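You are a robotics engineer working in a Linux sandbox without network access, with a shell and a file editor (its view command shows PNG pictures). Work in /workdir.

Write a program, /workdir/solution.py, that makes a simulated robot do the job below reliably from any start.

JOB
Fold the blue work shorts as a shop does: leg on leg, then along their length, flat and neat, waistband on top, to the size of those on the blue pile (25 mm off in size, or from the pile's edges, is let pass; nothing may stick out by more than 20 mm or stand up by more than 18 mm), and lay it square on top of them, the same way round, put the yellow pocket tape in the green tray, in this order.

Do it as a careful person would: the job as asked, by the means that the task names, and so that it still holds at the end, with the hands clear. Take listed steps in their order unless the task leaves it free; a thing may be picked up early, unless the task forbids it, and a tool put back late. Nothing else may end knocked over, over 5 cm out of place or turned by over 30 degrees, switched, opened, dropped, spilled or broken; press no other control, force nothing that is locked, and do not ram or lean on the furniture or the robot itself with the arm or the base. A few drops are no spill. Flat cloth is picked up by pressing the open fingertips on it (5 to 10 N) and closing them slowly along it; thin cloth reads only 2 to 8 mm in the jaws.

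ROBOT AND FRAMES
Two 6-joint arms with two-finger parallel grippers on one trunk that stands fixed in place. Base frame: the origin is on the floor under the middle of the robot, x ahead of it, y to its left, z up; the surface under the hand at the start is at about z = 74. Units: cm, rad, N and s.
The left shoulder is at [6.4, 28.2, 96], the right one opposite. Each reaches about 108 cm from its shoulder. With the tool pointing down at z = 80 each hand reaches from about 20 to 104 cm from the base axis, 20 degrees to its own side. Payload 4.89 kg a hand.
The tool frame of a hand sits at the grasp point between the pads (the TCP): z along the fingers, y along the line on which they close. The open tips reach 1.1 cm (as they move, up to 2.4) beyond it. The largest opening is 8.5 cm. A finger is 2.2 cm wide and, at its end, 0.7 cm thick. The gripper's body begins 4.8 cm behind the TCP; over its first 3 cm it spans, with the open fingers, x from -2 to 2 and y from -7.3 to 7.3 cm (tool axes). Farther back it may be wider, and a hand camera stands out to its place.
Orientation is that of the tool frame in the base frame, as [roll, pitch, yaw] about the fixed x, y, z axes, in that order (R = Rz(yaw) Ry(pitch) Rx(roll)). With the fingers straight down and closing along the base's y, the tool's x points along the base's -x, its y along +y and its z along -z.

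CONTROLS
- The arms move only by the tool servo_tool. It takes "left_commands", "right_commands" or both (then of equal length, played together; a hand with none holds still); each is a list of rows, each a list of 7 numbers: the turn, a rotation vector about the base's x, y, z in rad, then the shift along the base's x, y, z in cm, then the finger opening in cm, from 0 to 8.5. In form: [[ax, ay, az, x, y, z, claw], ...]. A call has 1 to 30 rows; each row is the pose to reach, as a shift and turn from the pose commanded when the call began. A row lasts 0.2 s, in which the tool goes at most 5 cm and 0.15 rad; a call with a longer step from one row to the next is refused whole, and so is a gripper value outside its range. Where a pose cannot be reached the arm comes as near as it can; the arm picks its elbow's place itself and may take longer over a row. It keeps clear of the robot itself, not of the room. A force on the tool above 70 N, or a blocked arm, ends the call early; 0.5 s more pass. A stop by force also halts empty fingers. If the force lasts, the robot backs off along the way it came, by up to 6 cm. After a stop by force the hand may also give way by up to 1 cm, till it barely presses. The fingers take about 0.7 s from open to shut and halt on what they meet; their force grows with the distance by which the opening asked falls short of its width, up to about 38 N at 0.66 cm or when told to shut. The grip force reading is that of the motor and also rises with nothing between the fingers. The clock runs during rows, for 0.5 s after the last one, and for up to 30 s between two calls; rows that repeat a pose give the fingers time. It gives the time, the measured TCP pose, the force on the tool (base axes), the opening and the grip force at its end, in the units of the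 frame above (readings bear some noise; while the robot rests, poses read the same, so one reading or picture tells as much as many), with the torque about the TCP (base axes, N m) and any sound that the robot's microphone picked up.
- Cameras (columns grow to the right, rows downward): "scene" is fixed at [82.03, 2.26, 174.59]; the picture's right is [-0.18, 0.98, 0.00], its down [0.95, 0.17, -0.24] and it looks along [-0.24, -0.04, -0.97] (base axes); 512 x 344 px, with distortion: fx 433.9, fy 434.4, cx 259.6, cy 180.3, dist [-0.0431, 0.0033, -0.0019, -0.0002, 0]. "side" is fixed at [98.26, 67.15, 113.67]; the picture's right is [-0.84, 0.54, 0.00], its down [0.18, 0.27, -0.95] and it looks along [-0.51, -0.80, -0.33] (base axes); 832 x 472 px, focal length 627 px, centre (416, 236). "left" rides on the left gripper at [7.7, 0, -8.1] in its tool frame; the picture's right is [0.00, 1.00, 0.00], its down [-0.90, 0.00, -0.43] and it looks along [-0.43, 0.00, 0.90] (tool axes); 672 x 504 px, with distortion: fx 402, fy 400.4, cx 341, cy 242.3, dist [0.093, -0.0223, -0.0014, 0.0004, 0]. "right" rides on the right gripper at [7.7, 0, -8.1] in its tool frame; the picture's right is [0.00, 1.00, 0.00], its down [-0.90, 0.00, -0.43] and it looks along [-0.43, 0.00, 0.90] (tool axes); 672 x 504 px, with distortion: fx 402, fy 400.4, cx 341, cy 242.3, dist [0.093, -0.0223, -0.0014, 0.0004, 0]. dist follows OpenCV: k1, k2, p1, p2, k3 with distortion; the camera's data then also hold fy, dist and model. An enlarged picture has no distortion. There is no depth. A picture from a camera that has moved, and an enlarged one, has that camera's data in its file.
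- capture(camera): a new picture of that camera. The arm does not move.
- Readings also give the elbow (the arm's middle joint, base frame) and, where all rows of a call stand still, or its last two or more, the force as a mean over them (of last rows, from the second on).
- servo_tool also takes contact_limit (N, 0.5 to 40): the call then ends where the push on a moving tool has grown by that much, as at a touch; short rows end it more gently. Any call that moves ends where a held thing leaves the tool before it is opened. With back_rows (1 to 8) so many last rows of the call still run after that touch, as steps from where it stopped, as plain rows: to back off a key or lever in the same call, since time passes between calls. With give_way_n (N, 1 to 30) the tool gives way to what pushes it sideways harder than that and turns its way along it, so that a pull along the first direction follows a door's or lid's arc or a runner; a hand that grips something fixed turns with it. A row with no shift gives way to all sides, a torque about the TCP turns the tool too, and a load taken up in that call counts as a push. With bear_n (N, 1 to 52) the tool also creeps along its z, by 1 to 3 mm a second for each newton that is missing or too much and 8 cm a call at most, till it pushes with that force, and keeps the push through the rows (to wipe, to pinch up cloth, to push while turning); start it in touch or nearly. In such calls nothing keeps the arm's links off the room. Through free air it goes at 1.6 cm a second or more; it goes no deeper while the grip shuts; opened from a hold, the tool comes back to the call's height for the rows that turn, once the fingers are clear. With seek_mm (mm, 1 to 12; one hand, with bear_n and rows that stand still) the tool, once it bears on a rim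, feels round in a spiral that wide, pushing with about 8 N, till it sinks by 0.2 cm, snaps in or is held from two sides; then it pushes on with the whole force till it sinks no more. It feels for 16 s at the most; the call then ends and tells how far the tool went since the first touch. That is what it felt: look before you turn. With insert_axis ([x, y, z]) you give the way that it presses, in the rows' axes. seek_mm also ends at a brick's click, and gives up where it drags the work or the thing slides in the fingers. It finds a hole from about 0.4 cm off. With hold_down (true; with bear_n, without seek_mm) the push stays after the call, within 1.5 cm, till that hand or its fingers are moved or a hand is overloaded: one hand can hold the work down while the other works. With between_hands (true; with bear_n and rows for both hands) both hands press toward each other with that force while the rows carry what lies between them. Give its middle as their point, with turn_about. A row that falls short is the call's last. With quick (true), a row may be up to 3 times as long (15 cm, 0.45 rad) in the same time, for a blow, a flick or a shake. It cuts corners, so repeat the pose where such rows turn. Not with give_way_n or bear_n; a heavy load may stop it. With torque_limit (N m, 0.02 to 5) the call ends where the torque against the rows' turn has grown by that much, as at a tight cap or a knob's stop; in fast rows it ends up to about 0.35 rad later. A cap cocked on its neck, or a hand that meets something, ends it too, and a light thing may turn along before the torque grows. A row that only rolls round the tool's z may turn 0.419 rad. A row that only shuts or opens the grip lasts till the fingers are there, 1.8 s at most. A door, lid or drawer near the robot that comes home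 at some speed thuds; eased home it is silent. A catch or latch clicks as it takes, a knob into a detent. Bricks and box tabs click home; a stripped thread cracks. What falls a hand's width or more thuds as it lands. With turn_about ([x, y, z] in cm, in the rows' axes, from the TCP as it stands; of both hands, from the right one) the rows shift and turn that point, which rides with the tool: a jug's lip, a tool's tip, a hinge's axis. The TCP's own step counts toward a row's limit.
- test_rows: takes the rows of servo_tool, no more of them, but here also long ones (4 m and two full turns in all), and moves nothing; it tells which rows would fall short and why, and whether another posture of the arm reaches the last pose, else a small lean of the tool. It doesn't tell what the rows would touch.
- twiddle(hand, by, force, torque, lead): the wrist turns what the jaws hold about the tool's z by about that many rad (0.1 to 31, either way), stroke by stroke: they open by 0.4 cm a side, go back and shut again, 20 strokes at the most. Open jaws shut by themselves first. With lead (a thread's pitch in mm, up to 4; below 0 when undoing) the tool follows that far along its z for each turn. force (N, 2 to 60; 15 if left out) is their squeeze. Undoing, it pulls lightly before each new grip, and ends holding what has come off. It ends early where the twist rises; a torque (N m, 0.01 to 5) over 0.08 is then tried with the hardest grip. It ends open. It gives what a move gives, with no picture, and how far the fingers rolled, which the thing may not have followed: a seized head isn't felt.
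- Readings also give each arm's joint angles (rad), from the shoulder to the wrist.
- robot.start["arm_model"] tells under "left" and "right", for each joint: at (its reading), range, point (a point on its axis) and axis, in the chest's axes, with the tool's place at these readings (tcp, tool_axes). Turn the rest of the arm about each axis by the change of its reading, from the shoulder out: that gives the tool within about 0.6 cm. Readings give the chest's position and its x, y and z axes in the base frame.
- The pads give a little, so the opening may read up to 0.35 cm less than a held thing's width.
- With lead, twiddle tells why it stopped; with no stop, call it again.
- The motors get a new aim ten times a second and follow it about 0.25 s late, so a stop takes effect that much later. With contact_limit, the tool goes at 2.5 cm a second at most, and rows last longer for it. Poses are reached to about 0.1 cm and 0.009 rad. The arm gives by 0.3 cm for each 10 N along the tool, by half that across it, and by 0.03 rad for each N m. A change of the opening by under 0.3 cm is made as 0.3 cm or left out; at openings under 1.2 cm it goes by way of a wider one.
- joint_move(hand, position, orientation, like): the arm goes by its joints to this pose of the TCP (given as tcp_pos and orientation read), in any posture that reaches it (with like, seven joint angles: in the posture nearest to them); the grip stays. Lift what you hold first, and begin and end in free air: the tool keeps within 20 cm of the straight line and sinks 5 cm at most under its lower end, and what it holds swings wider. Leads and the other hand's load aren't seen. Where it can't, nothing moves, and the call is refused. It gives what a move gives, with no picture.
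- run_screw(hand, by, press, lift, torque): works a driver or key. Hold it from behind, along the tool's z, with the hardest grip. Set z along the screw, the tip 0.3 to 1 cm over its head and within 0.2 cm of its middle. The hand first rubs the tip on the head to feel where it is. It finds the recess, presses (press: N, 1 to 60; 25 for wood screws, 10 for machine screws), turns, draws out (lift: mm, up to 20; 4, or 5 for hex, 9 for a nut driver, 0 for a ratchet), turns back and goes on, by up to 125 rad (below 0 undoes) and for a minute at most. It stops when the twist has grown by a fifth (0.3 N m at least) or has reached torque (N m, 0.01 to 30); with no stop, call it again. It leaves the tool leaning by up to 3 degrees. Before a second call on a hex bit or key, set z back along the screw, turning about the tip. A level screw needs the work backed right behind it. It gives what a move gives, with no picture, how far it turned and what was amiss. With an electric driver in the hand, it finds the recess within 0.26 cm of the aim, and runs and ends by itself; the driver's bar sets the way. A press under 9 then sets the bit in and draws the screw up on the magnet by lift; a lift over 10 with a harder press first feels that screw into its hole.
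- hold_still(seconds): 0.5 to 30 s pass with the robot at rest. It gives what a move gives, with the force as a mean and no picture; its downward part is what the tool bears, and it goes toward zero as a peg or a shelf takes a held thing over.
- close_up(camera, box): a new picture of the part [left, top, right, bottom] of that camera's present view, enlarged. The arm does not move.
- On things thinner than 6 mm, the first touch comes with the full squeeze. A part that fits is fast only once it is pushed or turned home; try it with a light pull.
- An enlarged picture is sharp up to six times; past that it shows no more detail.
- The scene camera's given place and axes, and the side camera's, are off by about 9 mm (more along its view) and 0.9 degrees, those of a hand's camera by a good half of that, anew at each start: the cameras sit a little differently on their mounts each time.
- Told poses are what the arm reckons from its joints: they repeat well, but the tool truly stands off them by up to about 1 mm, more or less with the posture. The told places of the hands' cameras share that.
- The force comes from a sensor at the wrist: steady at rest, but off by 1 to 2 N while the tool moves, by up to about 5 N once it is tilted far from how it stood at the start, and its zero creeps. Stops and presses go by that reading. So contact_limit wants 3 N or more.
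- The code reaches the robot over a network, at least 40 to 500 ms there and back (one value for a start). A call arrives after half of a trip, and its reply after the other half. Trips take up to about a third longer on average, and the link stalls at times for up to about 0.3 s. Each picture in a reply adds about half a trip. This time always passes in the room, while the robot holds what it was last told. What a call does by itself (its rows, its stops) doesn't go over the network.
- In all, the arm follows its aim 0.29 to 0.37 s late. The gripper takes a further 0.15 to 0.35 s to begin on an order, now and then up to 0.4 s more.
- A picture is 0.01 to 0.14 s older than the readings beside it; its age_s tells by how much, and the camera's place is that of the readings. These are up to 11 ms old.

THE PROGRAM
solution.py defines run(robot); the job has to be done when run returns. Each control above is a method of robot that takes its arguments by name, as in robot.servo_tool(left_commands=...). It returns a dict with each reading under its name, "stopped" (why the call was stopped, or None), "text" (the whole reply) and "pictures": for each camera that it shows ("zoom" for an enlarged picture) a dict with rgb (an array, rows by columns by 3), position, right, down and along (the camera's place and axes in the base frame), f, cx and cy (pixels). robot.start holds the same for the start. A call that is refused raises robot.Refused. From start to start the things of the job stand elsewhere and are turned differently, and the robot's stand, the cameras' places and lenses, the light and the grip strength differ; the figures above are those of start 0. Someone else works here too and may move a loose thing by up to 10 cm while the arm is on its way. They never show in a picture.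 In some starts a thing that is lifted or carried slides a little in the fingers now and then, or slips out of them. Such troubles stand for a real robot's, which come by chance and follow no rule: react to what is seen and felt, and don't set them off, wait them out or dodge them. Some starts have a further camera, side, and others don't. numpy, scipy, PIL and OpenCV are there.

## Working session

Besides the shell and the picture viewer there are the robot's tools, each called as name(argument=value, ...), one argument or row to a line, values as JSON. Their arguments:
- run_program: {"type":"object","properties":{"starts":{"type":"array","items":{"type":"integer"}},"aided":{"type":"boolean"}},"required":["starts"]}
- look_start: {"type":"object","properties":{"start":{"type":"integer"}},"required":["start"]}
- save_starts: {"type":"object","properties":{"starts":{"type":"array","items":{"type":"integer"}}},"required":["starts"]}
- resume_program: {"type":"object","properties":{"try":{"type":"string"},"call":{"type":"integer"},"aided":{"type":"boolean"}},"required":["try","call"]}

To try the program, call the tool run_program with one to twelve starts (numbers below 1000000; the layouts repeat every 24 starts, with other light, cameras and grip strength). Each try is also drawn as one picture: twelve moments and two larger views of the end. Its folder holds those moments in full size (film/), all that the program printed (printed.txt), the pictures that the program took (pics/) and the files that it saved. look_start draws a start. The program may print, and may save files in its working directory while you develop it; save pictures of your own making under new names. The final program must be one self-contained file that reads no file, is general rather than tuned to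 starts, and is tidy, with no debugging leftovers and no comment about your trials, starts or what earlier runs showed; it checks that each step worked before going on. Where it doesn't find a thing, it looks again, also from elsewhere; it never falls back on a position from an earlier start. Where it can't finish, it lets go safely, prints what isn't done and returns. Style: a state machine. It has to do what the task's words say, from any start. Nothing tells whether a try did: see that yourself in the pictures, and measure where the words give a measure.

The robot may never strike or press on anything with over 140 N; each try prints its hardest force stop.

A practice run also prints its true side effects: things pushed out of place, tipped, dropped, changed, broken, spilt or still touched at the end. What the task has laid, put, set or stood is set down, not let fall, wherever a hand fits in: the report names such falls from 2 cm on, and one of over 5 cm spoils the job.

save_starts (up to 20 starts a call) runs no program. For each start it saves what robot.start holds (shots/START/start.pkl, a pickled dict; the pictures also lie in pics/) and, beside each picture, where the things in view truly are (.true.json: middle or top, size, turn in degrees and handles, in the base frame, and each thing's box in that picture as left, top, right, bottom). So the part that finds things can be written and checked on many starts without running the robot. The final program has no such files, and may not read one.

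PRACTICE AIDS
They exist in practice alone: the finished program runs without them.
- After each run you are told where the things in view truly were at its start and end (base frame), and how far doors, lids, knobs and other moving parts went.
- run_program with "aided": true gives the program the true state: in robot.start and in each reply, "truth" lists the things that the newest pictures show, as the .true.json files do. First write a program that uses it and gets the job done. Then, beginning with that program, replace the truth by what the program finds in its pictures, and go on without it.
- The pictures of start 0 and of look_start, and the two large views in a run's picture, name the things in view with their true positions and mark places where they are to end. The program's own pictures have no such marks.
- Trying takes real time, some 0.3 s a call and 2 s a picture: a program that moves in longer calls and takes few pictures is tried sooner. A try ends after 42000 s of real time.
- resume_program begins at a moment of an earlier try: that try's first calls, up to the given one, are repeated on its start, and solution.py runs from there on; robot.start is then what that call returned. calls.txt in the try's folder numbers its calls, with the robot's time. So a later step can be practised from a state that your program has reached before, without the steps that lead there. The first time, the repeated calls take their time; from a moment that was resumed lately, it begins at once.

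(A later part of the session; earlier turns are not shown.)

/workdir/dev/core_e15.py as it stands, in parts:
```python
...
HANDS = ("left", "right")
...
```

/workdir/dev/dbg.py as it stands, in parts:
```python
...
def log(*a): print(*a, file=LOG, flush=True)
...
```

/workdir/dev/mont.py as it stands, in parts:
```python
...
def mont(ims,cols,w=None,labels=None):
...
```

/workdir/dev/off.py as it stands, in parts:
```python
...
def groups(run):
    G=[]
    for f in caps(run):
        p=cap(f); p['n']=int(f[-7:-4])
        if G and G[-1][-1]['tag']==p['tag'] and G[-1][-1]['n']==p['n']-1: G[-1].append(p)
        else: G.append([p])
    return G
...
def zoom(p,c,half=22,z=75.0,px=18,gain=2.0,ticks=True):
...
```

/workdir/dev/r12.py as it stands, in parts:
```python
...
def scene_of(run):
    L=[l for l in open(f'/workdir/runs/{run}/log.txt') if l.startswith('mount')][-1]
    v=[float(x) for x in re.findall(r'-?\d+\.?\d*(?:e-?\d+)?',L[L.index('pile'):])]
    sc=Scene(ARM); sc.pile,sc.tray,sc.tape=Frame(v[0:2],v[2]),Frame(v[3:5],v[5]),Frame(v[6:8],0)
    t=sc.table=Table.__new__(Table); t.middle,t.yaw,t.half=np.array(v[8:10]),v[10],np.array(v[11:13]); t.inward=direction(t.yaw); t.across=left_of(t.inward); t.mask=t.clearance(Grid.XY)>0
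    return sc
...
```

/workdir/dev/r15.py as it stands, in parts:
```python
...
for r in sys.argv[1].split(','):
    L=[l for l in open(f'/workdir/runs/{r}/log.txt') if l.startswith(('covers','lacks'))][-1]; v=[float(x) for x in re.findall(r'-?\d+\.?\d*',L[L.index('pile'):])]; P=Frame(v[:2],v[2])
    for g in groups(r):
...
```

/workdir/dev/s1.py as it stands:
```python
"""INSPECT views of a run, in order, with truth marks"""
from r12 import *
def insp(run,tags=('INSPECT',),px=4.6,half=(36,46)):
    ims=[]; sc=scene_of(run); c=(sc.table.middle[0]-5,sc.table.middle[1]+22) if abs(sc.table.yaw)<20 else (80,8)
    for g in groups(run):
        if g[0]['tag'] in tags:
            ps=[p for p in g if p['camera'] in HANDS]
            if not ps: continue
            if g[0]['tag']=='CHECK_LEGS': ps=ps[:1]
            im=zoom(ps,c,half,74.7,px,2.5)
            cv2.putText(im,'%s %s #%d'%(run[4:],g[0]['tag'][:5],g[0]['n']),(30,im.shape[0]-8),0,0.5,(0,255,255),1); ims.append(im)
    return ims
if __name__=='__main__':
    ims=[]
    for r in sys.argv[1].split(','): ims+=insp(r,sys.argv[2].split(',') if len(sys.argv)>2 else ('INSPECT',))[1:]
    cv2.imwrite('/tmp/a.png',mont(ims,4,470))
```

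View /tmp/a.png

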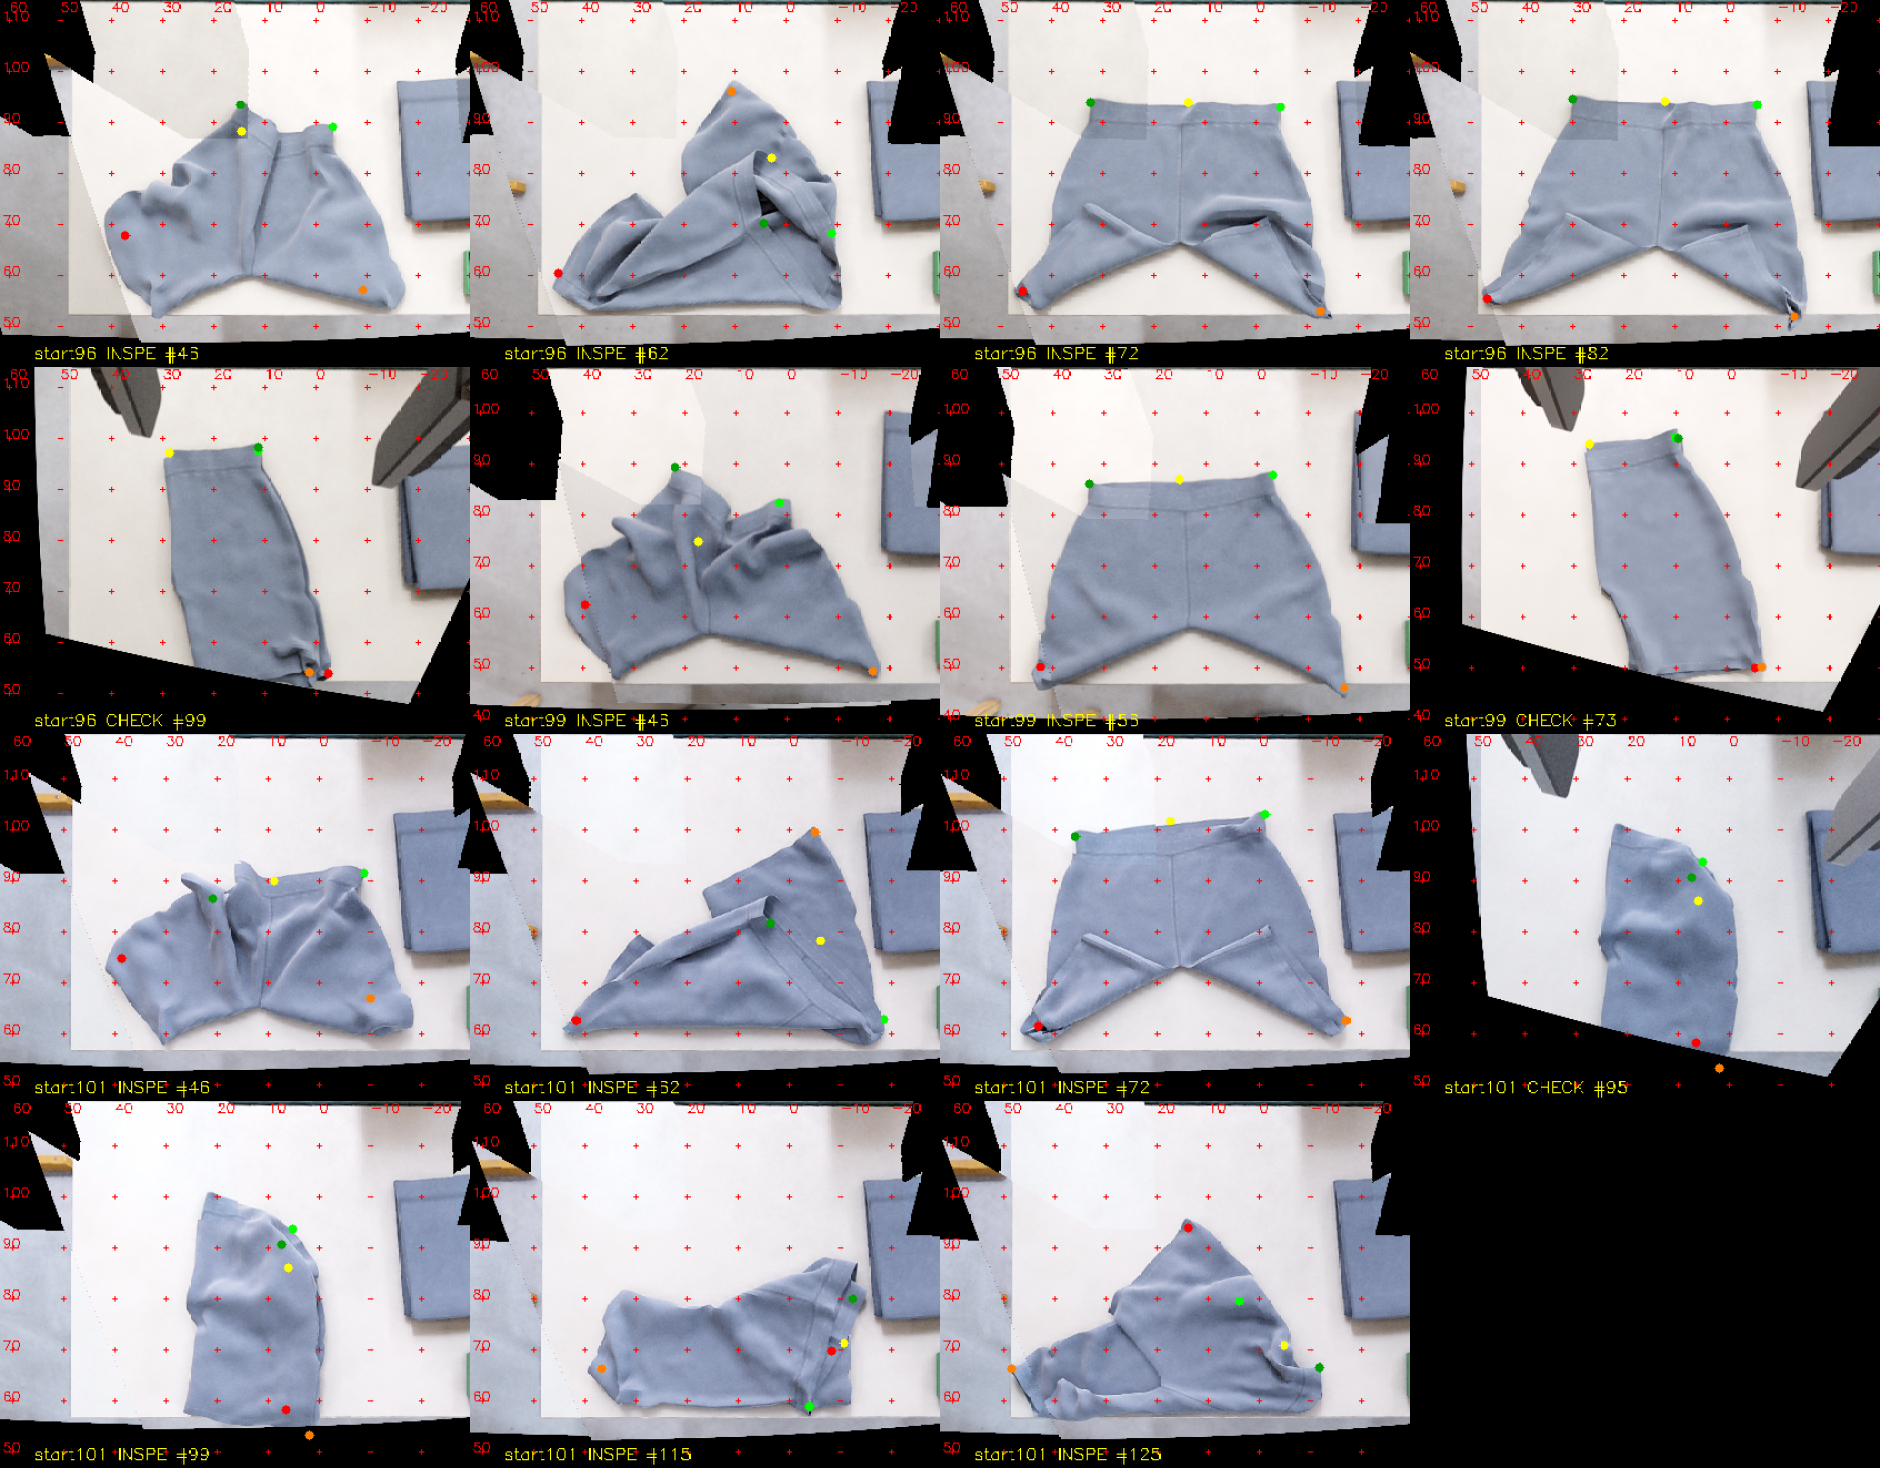

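```bash
cd /workdir/dev; python3 s1.py 017_start107,017_start109 INSPECT,CHECK_LEGS; grep -h "^area" ../runs/017_start{107,109}/log.txt | sed 's/array//g; s/\([0-9]\.[0-9]\)[0-9]*/\1/g' | cut -c1-200; for r in 96 101 107 109; do echo "### $r"; awk '/== LEG_ON_LEG/{f=1} /== CHECK_LEGS/{f=0} f' ../runs/017_start$r/log.txt | grep -v capture | sed 's/own .*neck/neck/; s/wall [0-9]* //' | paste - - | cut -c1-290; done
```

```text
area 514.6 seam None lay None
area 1535.7 seam (([81. ,  4.1]), 0.3, ([51.8,  3.9]), 29.2, [[-8.8, -1.2, 4.5], [-1.4, -0.3, 1.6]], 'band', 4.7) lay (([47.,  2.]), -0.5, [([47.1, 22.1]), ([ 46.9, -18.1])], 4.8)
area 1513.8 seam (([75.1,  2.9]), -9.9, ([47. ,  7.8]), 28.4, [[-0.3, 0.0, 0.8], [0.3, 0.4, 4.1]], 'band', 5.7) lay (([43., 10.]), -0.5, [([43.3, 38.5]), ([ 42.7, -18.5])], 4.2)
area 1013.9 seam (([75.1,  2.9]), -9.9, ([47. ,  7.8]), 28.4, [[-0.2, -6.1, -11.9], [-10.9, -12.2, -10.2]], 'band', 5.3) lay None
area 1646.5 seam (([80. , 11.2]), 1.6, ([50.6, 10.3]), 29.4, [[-0.3, -0.5, 0.6], [-2.6, -1.3, 1.0]], 'band', 4.1) lay (([43., 10.]), -0.5, [([43.3, 39. ]), ([ 42.7, -19. ])], 7.3)
area 1673.5 seam (([78.1, 13. ]), 4.5, ([49. , 10.6]), 29.2, [[-0.2, -0.1, 1.0], [-2.4, -0.7, 1.3]], 'band', 4.2) lay (([43., 10.]), -0.5, [([43.3, 39. ]), ([ 42.7, -19. ])], 5.4)
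area 544.0 seam None lay None
area 1532.0 seam (([86.1,  5.4]), -6.6, ([53.7,  9.1]), 32.6, [[-10.9, -4.5, 4.3], [-10.9, -2.8, 0.6]], 'band', 5.2) lay (([51.,  8.]), 0.0, [([51.1, 27.6]), ([ 51.1, -11.5])], 2.9)
area 1430.7 seam (([90. ,  1.4]), 0.0, ([51.8,  1.4]), 38.2, [[-10.9, -7.0, -8.7], [-10.9, -13.3, -11.7]], 'band', 5.3) lay (([51., 12.]), 0.0, [([51. , 39.8]), ([ 51. , -15.9])], -2.2)
area 1536.0 seam (([85.1, 17.3]), 5.4, ([57.6, 14.7]), 27.7, [[-9.9, -3.5, -4.3], [-1.5, 1.0, 1.9]], 'band', 4.8) lay (([51., 12.]), 0.0, [([51., 41.]), ([ 51.1, -17. ])], 6.3)
area 1621.0 seam (([81.9,  2.3]), -15.0, ([55.3,  9.5]), 27.4, [[0.1, 1.0, 1.5], [0.5, 6.3, 5.0]], 'band', 3.7) lay (([51., 12.]), 0.0, [([51., 41.]), ([ 51. , -16.9])], 4.3)
area 1698.7 seam (([85.9,  9.4]), -5.6, ([57.8, 12.2]), 28.2, [[0.2, 0.6, 1.4], [0.3, 0.4, 1.1]], 'band', 3.7) lay (([49., 12.]), 0.0, [([49.1, 41. ]), ([ 49., -17.])], 8.3)
area 1694.6 seam (([88.9,  8.9]), -4.7, ([60.5, 11.2]), 28.4, [[0.6, 0.7, 1.2], [0.1, 0.1, 0.4]], 'band', 4.0) lay (([49., 12.]), 0.0, [([49., 41.]), ([ 49., -17.])], 10.9)
### 96
== LEG_ON_LEG	  #84 rows 9 t 204.8  L [92.2 11.8 76.7] F[0.  0.3 1. ] o4.48 R [68.4 13.1 76.8] F[-1.1  1.   0.4] o4.56
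       neck [94.2, 11.9, 74.6] top 78.1 open 0.71	  #85 rows 17 t 209.2  L [92.3 11.7 76.8] F[-2.   0.7  6.5] o0.92 R [68.7 13.1 76.8] F[ 0.7 -0.4  7.7] o0.40
       neck [94.2, 12.0, 75.4] top 78.2 open 0.67	  #86 rows 3 t 210.7  L [92.1 11.8 80.3] F[-1.9  0.4 -0.8] o0.92 R [68.3 13.1 80.2] F[ 1.3 -0.5 -1.5] o0.36
       neck [93.9, 12.1, 78.8] top 79.7 open 0.66	== LAY_DOUBLED
  #87 rows 15 t 214.7  L [ 86.   14.6 128.5] F[-0.6 -0.2 -4.1] o0.92 R [ 73.2  13.5 108.1] F[ 1.   0.8 -6.1] o0.36	       neck [88.4, 15.1, 128.9] top 128.9 open 0.11
  #90 rows 19 t 220.6  L [ 61.5 -26.4 130.6] F[-1.8  1.8 -3.9] o0.56 R [ 45.  -16.6 116.2] F[ 3.7 -1.  -2.7] o0.36	       neck [64.0, -27.5, 130.2] top 130.2 open 0.12
  #93 rows 23 t 227.2  L [95.9 29.5 77.1] F[-6.8 -0.7  1.3] o0.52 R [71.  26.4 77.6] F[6.7 0.8 0.1] o0.40	       neck [97.6, 28.2, 75.3] top 78.0 open 0.46
  #94 rows 10 t 229.4  L [96.  31.3 78.9] F[0.3 0.2 1.1] o2.64 R [70.3 26.7 78. ] F[ 1.1 -0.7 -4.6] o2.60	     ! right hand out of reach, approached as far as the arm can: row 6 (row 6: the arm would meet the other arm; short by 1.6 cm and 0.0 rad)
       neck [97.2, 28.8, 74.5] top 77.9 open 0.46	doubled [99. 30.] 5.0 C [-1.9, 1.0, 74.5] W [-3.0, 18.5, 76.5] [-2.4, 18.5, 74.6] H [-47.8, 28.2, 75.5] [-47.2, 24.6, 76.0] top 77.9 box [[-47.1, 2.6], [-49.0, 27.8], [-2.6, 19.0], [-1.9, 1.0]] twist {'left': -7.105427357601002e-15, 'right'
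### 101
== LEG_ON_LEG	  #74 rows 9 t 164.6  L [99.4 17.2 76.8] F[-0.2 -0.2  0.4] o4.52 R [75.6 15.7 76.8] F[ 1.6  0.9 -0.2] o4.48
       neck [101.9, 17.4, 74.2] top 77.1 open 0.71	  #75 rows 17 t 168.8  L [99.8 17.3 76.8] F[1.  0.  7.5] o0.80 R [76.  15.7 76.9] F[2.6 0.2 7.8] o0.40
       neck [102.2, 17.4, 75.7] top 77.3 open 0.67	  #76 rows 3 t 170.2  L [98.3 17.4 80.4] F[-0.2  0.2 -0.1] o0.76 R [75.4 15.8 80.3] F[ 1.6  1.1 -1. ] o0.40
       neck [100.7, 17.6, 79.2] top 79.6 open 0.64	== LAY_DOUBLED
  #77 rows 15 t 174.2  L [ 92.8  17.2 127.8] F[-0.8  0.1 -2.8] o0.72 R [ 80.7  16.2 108. ] F[ 3.4  3.1 -3.1] o0.40	       neck [98.3, 18.7, 102.9] top 126.9 open 0.16
  #80 rows 21 t 179.8  L [ 63.  -28.9 130.3] F[-2.   2.3 -1.3] o0.72 R [ 47.  -17.4 116.1] F[ 3.1  0.8 -3.1] o0.36	       neck [61.7, -27.6, 105.4] top 129.4 open 0.16
  #83 rows 22 t 186.0 stopped in row 22 (right hand): the force on the tool passed its limit at 70 N (the readings are from after th L [101.2  23.7  77.2] F[-5.1  2.2  1.1] o0.72 R [76.2 22.7 77.7] F[ 6.4  3.1 -1.8] o0.36	       neck [86.4, 5.9, 74.9] top 79.6 open 0.41
TROUBLE Trouble('stopped in row 22 (right hand): the force on the tool passed its limit at 70 N (the readings are from after the stop); the commanded pose is now the measured one')	== trouble
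== LAY_DOUBLED	  #86 rows 18 t 191.1  L [ 95.4  23.4 128.4] F[-1.7  0.2 -4.6] o0.72 R [ 82.5  22.3 107.6] F[ 4.1  3.3 -2.2] o0.36
       neck [101.0, 23.9, 103.7] top 127.6 open 0.14	  #89 rows 22 t 196.9  L [ 62.9 -28.9 130.4] F[-2.2  2.6 -1.9] o0.72 R [ 47.  -17.4 116.1] F[ 3.   0.8 -3.1] o0.36
       neck [62.5, -26.9, 105.6] top 129.5 open 0.15	  #92 rows 22 t 202.8  L [101.3  23.7  77.1] F[-5.6  1.6  1.2] o0.68 R [76.1 22.7 77.6] F[ 9.1 -0.5  5.8] o0.36
       neck [86.1, 6.0, 74.9] top 79.6 open 0.41	  #93 rows 7 t 203.5 stopped in row 1 (right hand): the force on the tool passed its limit at 70 N (the readings are from after the L [101.3  23.8  77.2] F[-1.6  2.7  1.1] o1.28 R [76.  22.7 77.3] F[ 3.   2.4 -1.9] o1.32
       neck [86.1, 6.0, 75.0] top 79.4 open 0.42	doubled [105.  24.] 0.0 C [-18.9, 18.0, 75.0] W [-11.3, 18.8, 74.1] [-14.3, 16.7, 75.0] H [-46.7, 17.4, 74.1] [-51.6, 22.0, 70.2] top 79.4 box [[-51.6, 22.0], [-11.9, 19.4], [-4.3, 1.6], [-46.6, -1.9]] twist {'left': -9.325873406851315e-15, 
### 107
== LEG_ON_LEG	  #57 rows 9 t 139.1  L [73.4  2.9 76.6] F[0.3 0.3 1.5] o4.49 R [49.9  7.  76.8] F[0.4 0.6 1.9] o4.56
       neck [75.3, 2.4, 74.4] top 77.6 open 0.64	  #58 rows 17 t 143.5  L [73.6  2.9 76.7] F[-0.3 -0.2  6.8] o0.75 R [50.2  7.  77. ] F[0.8 0.3 6.7] o0.51
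       neck [74.9, 2.9, 75.4] top 77.4 open 0.61	  #59 rows 2 t 144.8  L [73.3  3.  80.3] F[ 0.1  0.3 -0.1] o0.71 R [49.9  7.  80.5] F[ 0.8  0.3 -1.1] o0.48
       neck [74.6, 2.9, 78.9] top 79.2 open 0.6	== LAY_DOUBLED
  #60 rows 16 t 149.1  L [ 67.2   8.3 128.1] F[-1.   0.2 -1.7] o0.75 R [ 54.8   7.3 108.2] F[-0.6 -0.3 -3.2] o0.48	       neck [74.1, 10.6, 103.6] top 126.9 open 0.16
  #63 rows 18 t 154.7  L [ 51.9 -32.3 130.3] F[-0.4  0.9 -1.2] o0.71 R [ 35.2 -22.4 116.3] F[-0.3 -0.4 -1.6] o0.48	       neck [52.2, -33.2, 105.0] top 129.0 open 0.15
  #66 rows 23 t 161.3  L [85.8 23.4 77.2] F[-1.5 -0.5  0.6] o0.71 R [61.6 21.  77.5] F[ 0.  -0.5  2.7] o0.41	       neck [74.9, 0.2, 74.1] top 79.2 open 0.42
  #67 rows 7 t 163.6  L [85.7 26.7 82.4] F[ 0.3 -0.9  0. ] o2.65 R [60.4 23.3 83.1] F[-1.4  0.1  1.1] o2.58	       neck [74.8, 0.2, 74.1] top 79.2 open 0.43
doubled [89. 24.] 5.0 C [-16.2, 22.5, 74.1] W [-11.1, 18.5, 74.1] [-15.8, 13.8, 75.7] H [-43.7, 24.8, 75.4] [-50.3, 26.8, 75.9] top 79.2 box [[-47.9, 5.1], [-50.2, 27.5], [-11.1, 18.5], [-4.1, 1.6]] twist {'left': -5.329070518200751e-15, 'right': 1.7763568394002505e-15}	== LEG_ON_LEG
  #101 rows 9 t 249.4  L [76.4 12.5 76.7] F[0.4 0.3 0.4] o4.49 R [52.2 10.6 76.7] F[ 0.1 -0.8  1.6] o4.49	       neck [77.7, 14.2, 74.2] top 78.8 open 0.7
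  #102 rows 17 t 253.8  L [76.6 12.5 76.8] F[-1.   1.5  6.7] o0.44 R [52.5 10.6 76.8] F[4.2 0.9 7.3] o0.41	       neck [77.9, 12.7, 74.8] top 78.6 open 0.66
  #103 rows 2 t 255.1  L [76.3 12.5 80.2] F[-2.9  0.5  0.3] o0.44 R [52.1 10.5 80.4] F[ 3.   0.8 -0.3] o0.41	       neck [77.6, 12.6, 78.3] top 79.8 open 0.65
== LAY_DOUBLED	  #104 rows 15 t 259.2  L [ 69.9  12.1 128.9] F[-3.2  0.6 -5.4] o0.44 R [ 57.   11.  108.2] F[ 0.5 -0.2  0.2] o0.41
       neck [72.3, 12.4, 128.9] top 130.2 open 0.12	  #107 rows 19 t 265.0  L [ 51.5 -32.7 130.8] F[-4.8  4.3 -5.2] o0.44 R [ 34.5 -22.6 116.2] F[ 4.2 -3.7  1.7] o0.41
       neck [53.6, -33.9, 130.1] top 131.7 open 0.12	  #110 rows 23 t 271.5  L [85.9 23.4 77.2] F[-6.6 -0.9  1.3] o0.44 R [61.  20.9 77.5] F[5.2 0.9 0.8] o0.41
       neck [87.3, 22.1, 75.6] top 78.7 open 0.47	  #111 rows 7 t 273.9  L [85.8 26.6 82.4] F[ 0.  -0.1  0.8] o2.65 R [59.5 23.3 83.1] F[-2.1 -1.1  0.6] o2.58
       neck [87.2, 22.4, 75.2] top 78.7 open 0.48	doubled [89. 24.] 5.0 C [-1.9, 1.4, 75.2] W [-2.6, 19.4, 74.8] [-2.5, 16.6, 76.5] H [-45.4, 28.9, 78.0] [-46.1, 25.9, 76.2] top 78.7 box [[-47.7, 6.1], [-46.3, 29.8], [-2.6, 19.4], [-1.6, 0.4]] twist {'left': -6.217248937900877e-15, 'right'
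### 109
== LEG_ON_LEG	  #96 rows 9 t 222.8  L [87.2  8.7 76.6] F[-1.1  0.2  0.8] o4.48 R [63.7 10.7 76.6] F[ 0.2 -0.3  1.7] o4.51
       neck [89.1, 9.0, 74.2] top 77.7 open 0.69	  #97 rows 17 t 227.0  L [87.5  8.7 76.7] F[-0.6  0.7  6.7] o0.48 R [64.  10.7 76.8] F[2.2 0.  6.1] o0.67
       neck [89.0, 8.8, 75.2] top 77.8 open 0.66	  #98 rows 3 t 229.1  L [87.2  8.8 80.3] F[-1.7  0.1 -0.2] o0.48 R [63.5 10.7 80.3] F[ 0.9  0.  -0.7] o0.44
       neck [88.7, 8.9, 78.8] top 79.5 open 0.64	== LAY_DOUBLED
  #99 rows 16 t 233.2  L [ 80.8  12.1 128.3] F[ 4.9 -3.9 -0.3] o0.48 R [ 68.1  11.  108.1] F[-1.5 -0.7  0.5] o0.44	       neck [82.8, 12.5, 128.8] top 129.1 open 0.1
  #102 rows 18 t 238.2  L [ 57.9 -28.3 130.4] F[0.6 0.6 0.3] o0.48 R [ 41.2 -18.4 116.3] F[ 0.3 -1.1  1.2] o0.41	       neck [59.8, -29.3, 130.3] top 130.7 open 0.1
  #105 rows 22 t 244.0  L [91.8 27.5 77.2] F[-7.3  1.4  3.8] o0.44 R [67.2 24.6 77.7] F[ 2.5 -0.6  4.7] o0.41	       neck [93.4, 26.7, 76.1] top 77.7 open 0.46
  #106 rows 7 t 246.2  L [91.7 30.6 82.4] F[-2.4  1.9  2.7] o2.63 R [65.  26.3 82.9] F[-1.4 -0.6  0.9] o2.59	       neck [93.1, 27.3, 75.9] top 77.2 open 0.46
doubled [95. 28.] 5.0 C [-2.0, 0.5, 75.9] W [-1.9, 17.9, 74.1] [-3.4, 18.9, 76.0] H [-48.8, 26.8, 76.2] [-44.4, 30.2, 75.2] top 77.2 box [[-47.5, 4.3], [-48.2, 28.3], [-1.9, 17.9], [-2.0, 0.5]] twist {'left': 0.0, 'right': 3.552713678800501e-15}	
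```

View /tmp/a.png

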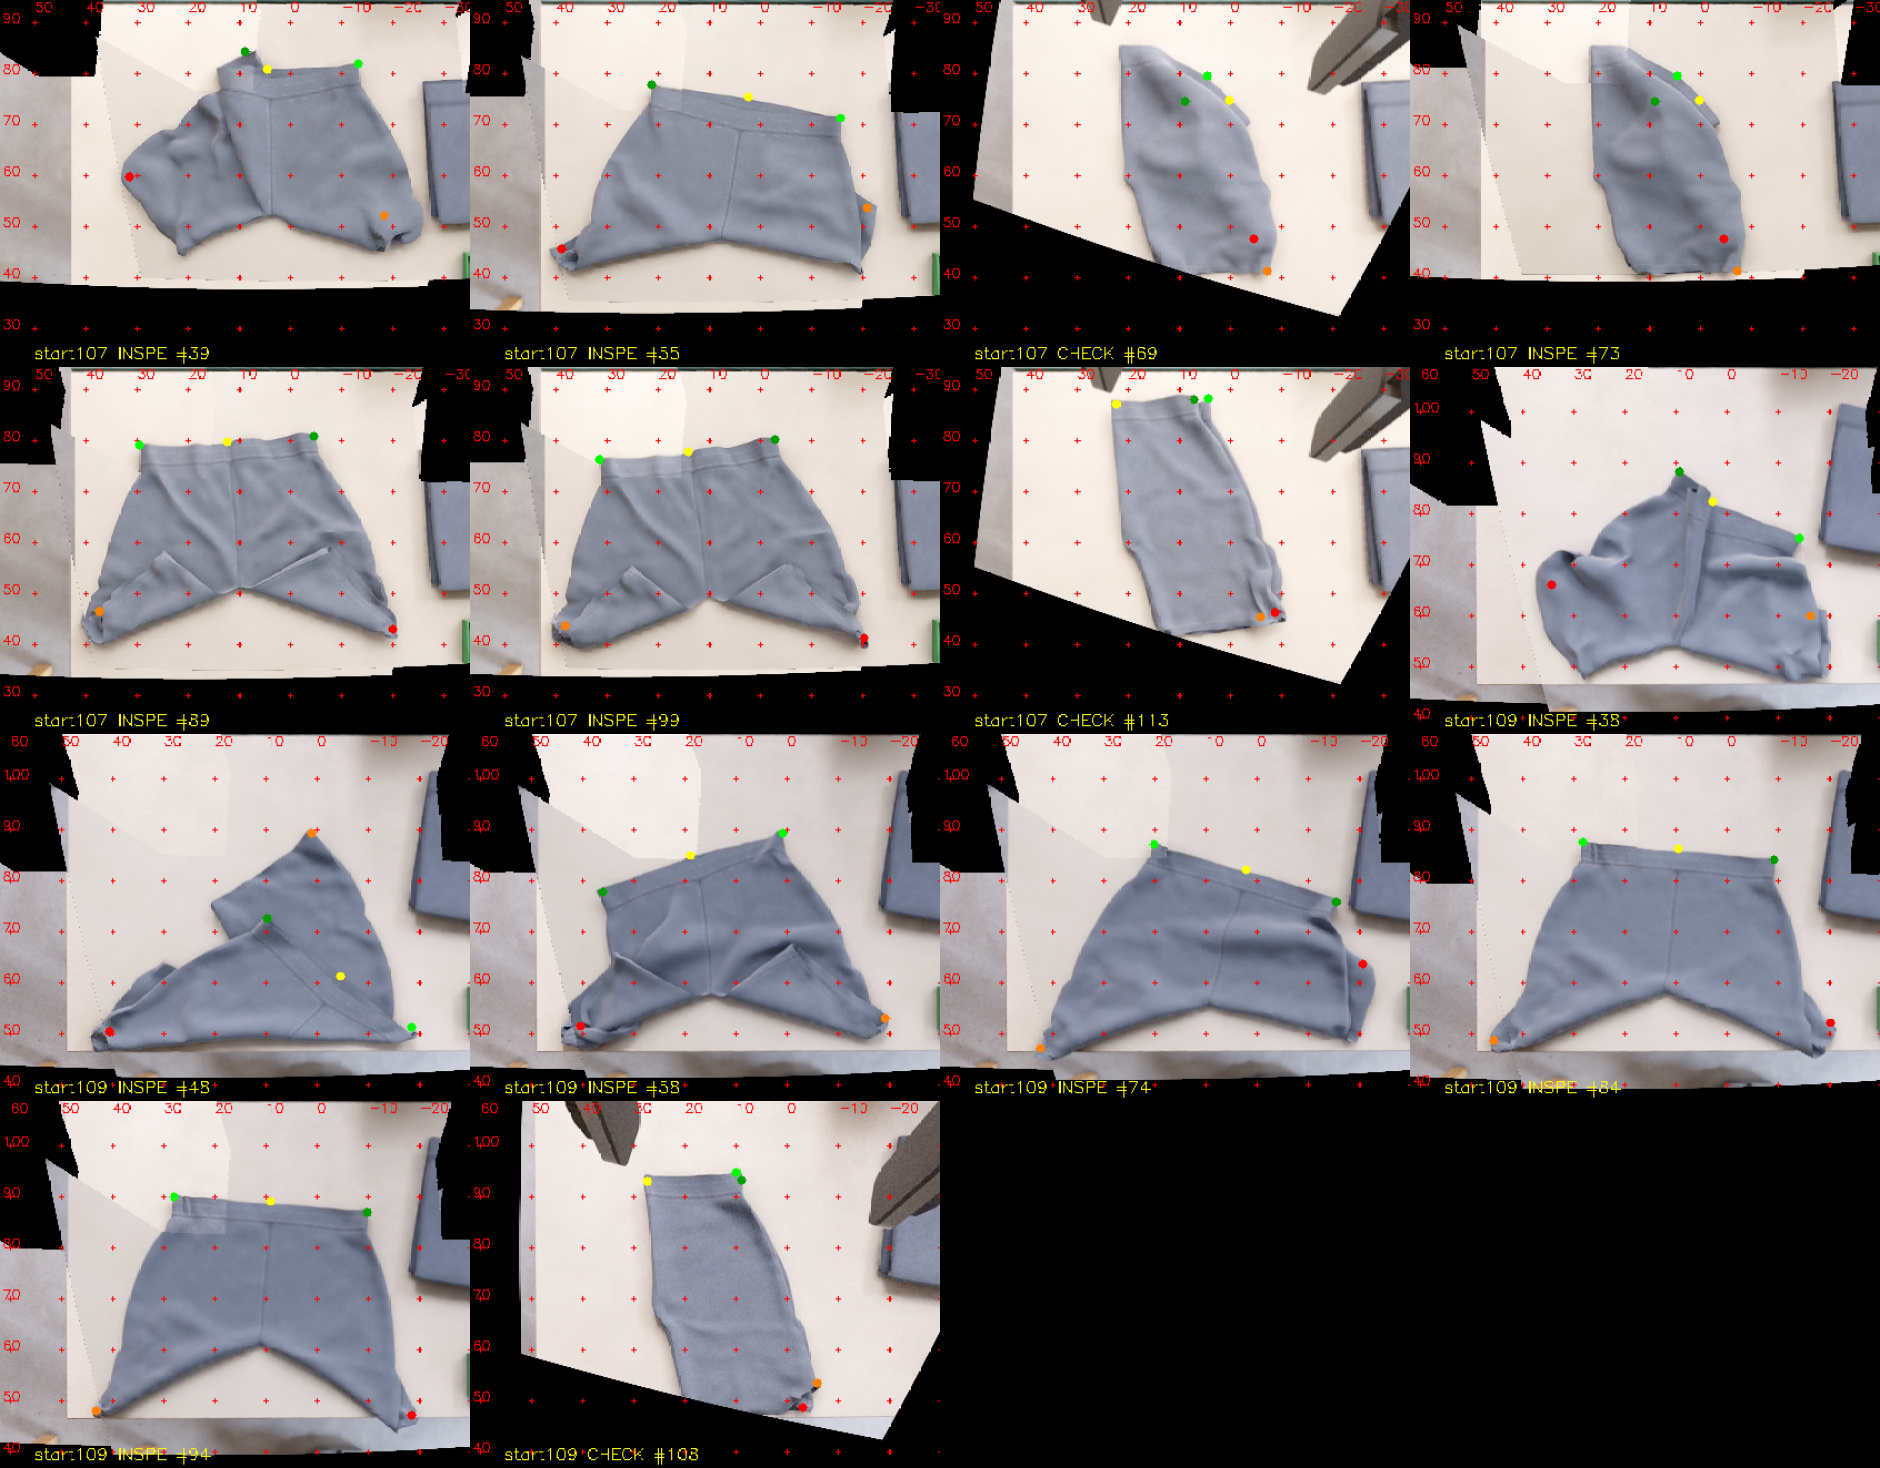

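```bash
cd /workdir/dev; cat > s15.py <<'EOF'
import re,glob,ast,numpy as np
np.set_printoptions(precision=1,suppress=True)
def rows(block):
    out=[]
    for l in block:
        m=re.match(r'\s+#(\d+) rows (\d+)',l)
        if m:
            d={'n':int(m[1]),'rows':int(m[2])}
            for h,p,f,o in re.findall(r'([LR]) \[([^\]]*)\] F\[([^\]]*)\] o([\d.]+)',l): d[h]=(np.array(p.split(),float),np.array(f.split(),float),float(o))
            out.append(d)
        m=re.match(r'\s+own (.*) neck (\[.*\]) top ([\d.]+)',l)
        if m and out: out[-1]['own']=np.array(ast.literal_eval(m[1])); out[-1]['C']=np.array(ast.literal_eval(m[2])); out[-1]['top']=float(m[3])
    return out
def blocks(f):
    B=[]
    for l in open(f):
        if l.startswith('== '): B.append((l[3:].strip(),[]))
        elif B: B[-1][1].append(l)
    return B
if __name__=='__main__':
  for f in sorted(glob.glob('/workdir/runs/0*/log.txt')):
    B=blocks(f)
    for k,(t,b) in enumerate(B[:-1]):
        if t!='LEG_ON_LEG' or B[k+1][0]!='LAY_DOUBLED': continue
        R=[r for r in rows(b) if 'C' in r and 'L' in r and 'R' in r]; N=[r for r in rows(B[k+1][1]) if 'C' in r and 'L' in r and 'R' in r]
        if len(R)<3 or not N: continue
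        pre,cl,lift=R[-3:]; h=min('LR',key=lambda h:np.linalg.norm(cl[h][0]-cl['C'])); o='R' if h=='L' else 'L'
        a=cl[h][0][:2]-cl[o][0][:2]; a/=np.linalg.norm(a); bb=np.array([a[1],-a[0]]); d=pre['C'][:2]-cl[h][0][:2]
        side='H0left' if (pre['own'][0][:2]-pre['own'][1][:2])@bb<0 else 'H1left'
        print(f[14:-8].ljust(13),cl['n'],h,side,'C ahead %.1f side %.1f z %.1f -> %.1f'%(d@a,d@bb,pre['C'][2],cl['C'][2]),'open %.2f %.2f %.2f'%(cl[h][2],lift[h][2],N[-1][h][2]),'crotch %.2f'%lift[o][2],'C from hand',['%.0f'%np.linalg.norm(r['C']-r[h][0]) for r in N], 'W gap %.1f'%np.linalg.norm(N[-1]['own'][2]-N[-1]['C']))
EOF
python3 s15.py
```

```text
015_start50   70 L H0left C ahead 1.9 side -1.3 z 74.3 -> 74.1 open 0.56 0.52 2.60 crotch 0.64 C from hand ['4', '4', '4', '10'] W gap 14.6
015_start73   156 L H0left C ahead 2.7 side -0.8 z 74.1 -> 75.5 open 0.60 0.48 2.56 crotch 0.40 C from hand ['3', '3', '3', '8'] W gap 17.0
015_start73   167 L H1left C ahead 2.3 side -2.6 z 74.3 -> 74.2 open 0.84 0.80 2.64 crotch 0.48 C from hand ['4', '4', '4', '8'] W gap 14.1
016_start40   69 L H0left C ahead 1.9 side -1.0 z 74.2 -> 75.0 open 0.72 0.63 2.64 crotch 0.72 C from hand ['3', '3', '3', '6'] W gap 16.7
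016_start40   88 L H1left C ahead 2.5 side -2.2 z 74.2 -> 74.2 open 0.75 0.75 2.61 crotch 0.48 C from hand ['5', '5', '5', '7'] W gap 12.8
016_start40   136 L H0left C ahead -6.8 side -0.1 z 74.1 -> 74.2 open 0.69 0.39 2.61 crotch 0.39 C from hand ['25', '23', '23', '26'] W gap 7.5
017_start101  75 L H0left C ahead 2.1 side 0.0 z 74.2 -> 75.7 open 0.80 0.76 0.72 crotch 0.40 C from hand ['26', '25', '23'] W gap 7.8
017_start107  58 L H0left C ahead 1.8 side 0.2 z 74.4 -> 75.4 open 0.75 0.71 2.65 crotch 0.48 C from hand ['26', '25', '26', '30'] W gap 6.5
017_start107  102 L H1left C ahead 1.2 side -1.6 z 74.2 -> 74.8 open 0.44 0.44 2.65 crotch 0.41 C from hand ['2', '3', '2', '8'] W gap 18.0
017_start109  97 L H1left C ahead 1.6 side -0.4 z 74.2 -> 75.2 open 0.48 0.48 2.63 crotch 0.44 C from hand ['2', '2', '2', '7'] W gap 17.5
017_start96   85 L H0left C ahead 1.9 side -0.3 z 74.6 -> 75.4 open 0.92 0.92 2.64 crotch 0.36 C from hand ['2', '3', '3', '5'] W gap 17.6
017_start99   59 L H0left C ahead 2.0 side -1.0 z 74.2 -> 75.2 open 0.65 0.49 2.55 crotch 0.57 C from hand ['3', '3', '3', '9'] W gap 17.0
```

```bash
cd /workdir/dev; for r in 007_start12 009_start12 010_start36 011_start29 013_start* 014_start31; do echo $r $(grep -h "^== " ../runs/$r/log.txt | cut -c4- | uniq | paste -sd' ' | cut -c1-330); done
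cat > s16.py <<'EOF'
"""close views of the waist's middle before the seam pinch"""
from r12 import *
import s15
ims=[]
for r in sys.argv[1].split(','):
    r=r.replace('_','_start'); sc=scene_of(r); G=groups(r); B=s15.blocks(f'/workdir/runs/{r}/log.txt')
    for k,(t,b) in enumerate(B):
        if t!='LEG_ON_LEG': continue
        R=[x for x in s15.rows(b) if 'C' in x and 'L' in x and 'R' in x]
        if len(R)<3: continue
        g=[g for g in G if g[0]['n']<R[0]['n'] and g[0]['tag'] in ('INSPECT','CHECK_LEGS')][-1]; m=R[-2]['L'][0][:2]; k=30
        for p in [p for p in g if p['camera'] in HANDS][:2]:
            im=zoom(p,m,(6,8),74.5,k,2.5,False); im=np.clip((im.astype(float)-np.median(im[200:],axis=(0,1)))*3+128,0,255).astype(np.uint8)
            for s in (-1,1): cv2.rectangle(im,(int((8+s*2.25)*k),int((6-1.1)*k)),(int((8+s*2.95)*k),int((6+1.1)*k)),(255,0,255),1)
            cv2.putText(im,'%s #%d o%.2f'%(r,R[-2]['n'],R[-1]['L'][2]),(10,im.shape[0]-8),0,0.5,(0,255,255),1); ims.append(im)
cv2.imwrite('/tmp/a.png',mont(ims,4,480))
EOF
python3 s16.py 017_101,017_107,017_96,017_99,017_109,016_40
```

```text
007_start12 survey tape heap pinch1 tail pinch2 stretch2
009_start12 survey tape heap pinch1 tail pinch2 stretch2 lay2 pinchW stretchW lay3 pinchCK hangCK lay4 pinchKM hangKM onpile release pull pat
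010_start36
011_start29 SURVEY CALIBRATE PARK_TAPE INSPECT LIFT_HEAP TAKE_TAIL SPREAD INSPECT REGRIP trouble INSPECT REGRIP trouble INSPECT REGRIP trouble INSPECT REGRIP SPREAD INSPECT LEG_ON_LEG CHECK_LEGS FOLD LEG_ON_LEG CHECK_LEGS FOLD STACK CHECK_STACK pat STOW_TAPE CHECK_TAPE
013_start*
014_start31 SURVEY CALIBRATE PARK_TAPE INSPECT trouble INSPECT trouble INSPECT LIFT_HEAP TAKE_TAIL SPREAD INSPECT REGRIP SPREAD INSPECT OPEN_OUT INSPECT PARK_TAPE trouble PARK_TAPE trouble PARK_TAPE trouble PARK_TAPE INSPECT LEG_ON_LEG CHECK_LEGS FOLD STACK CHECK_STACK PRESS CHECK_STACK STOW_TAPE trouble STOW_TAPE trouble STOW_TAPE trouble
```

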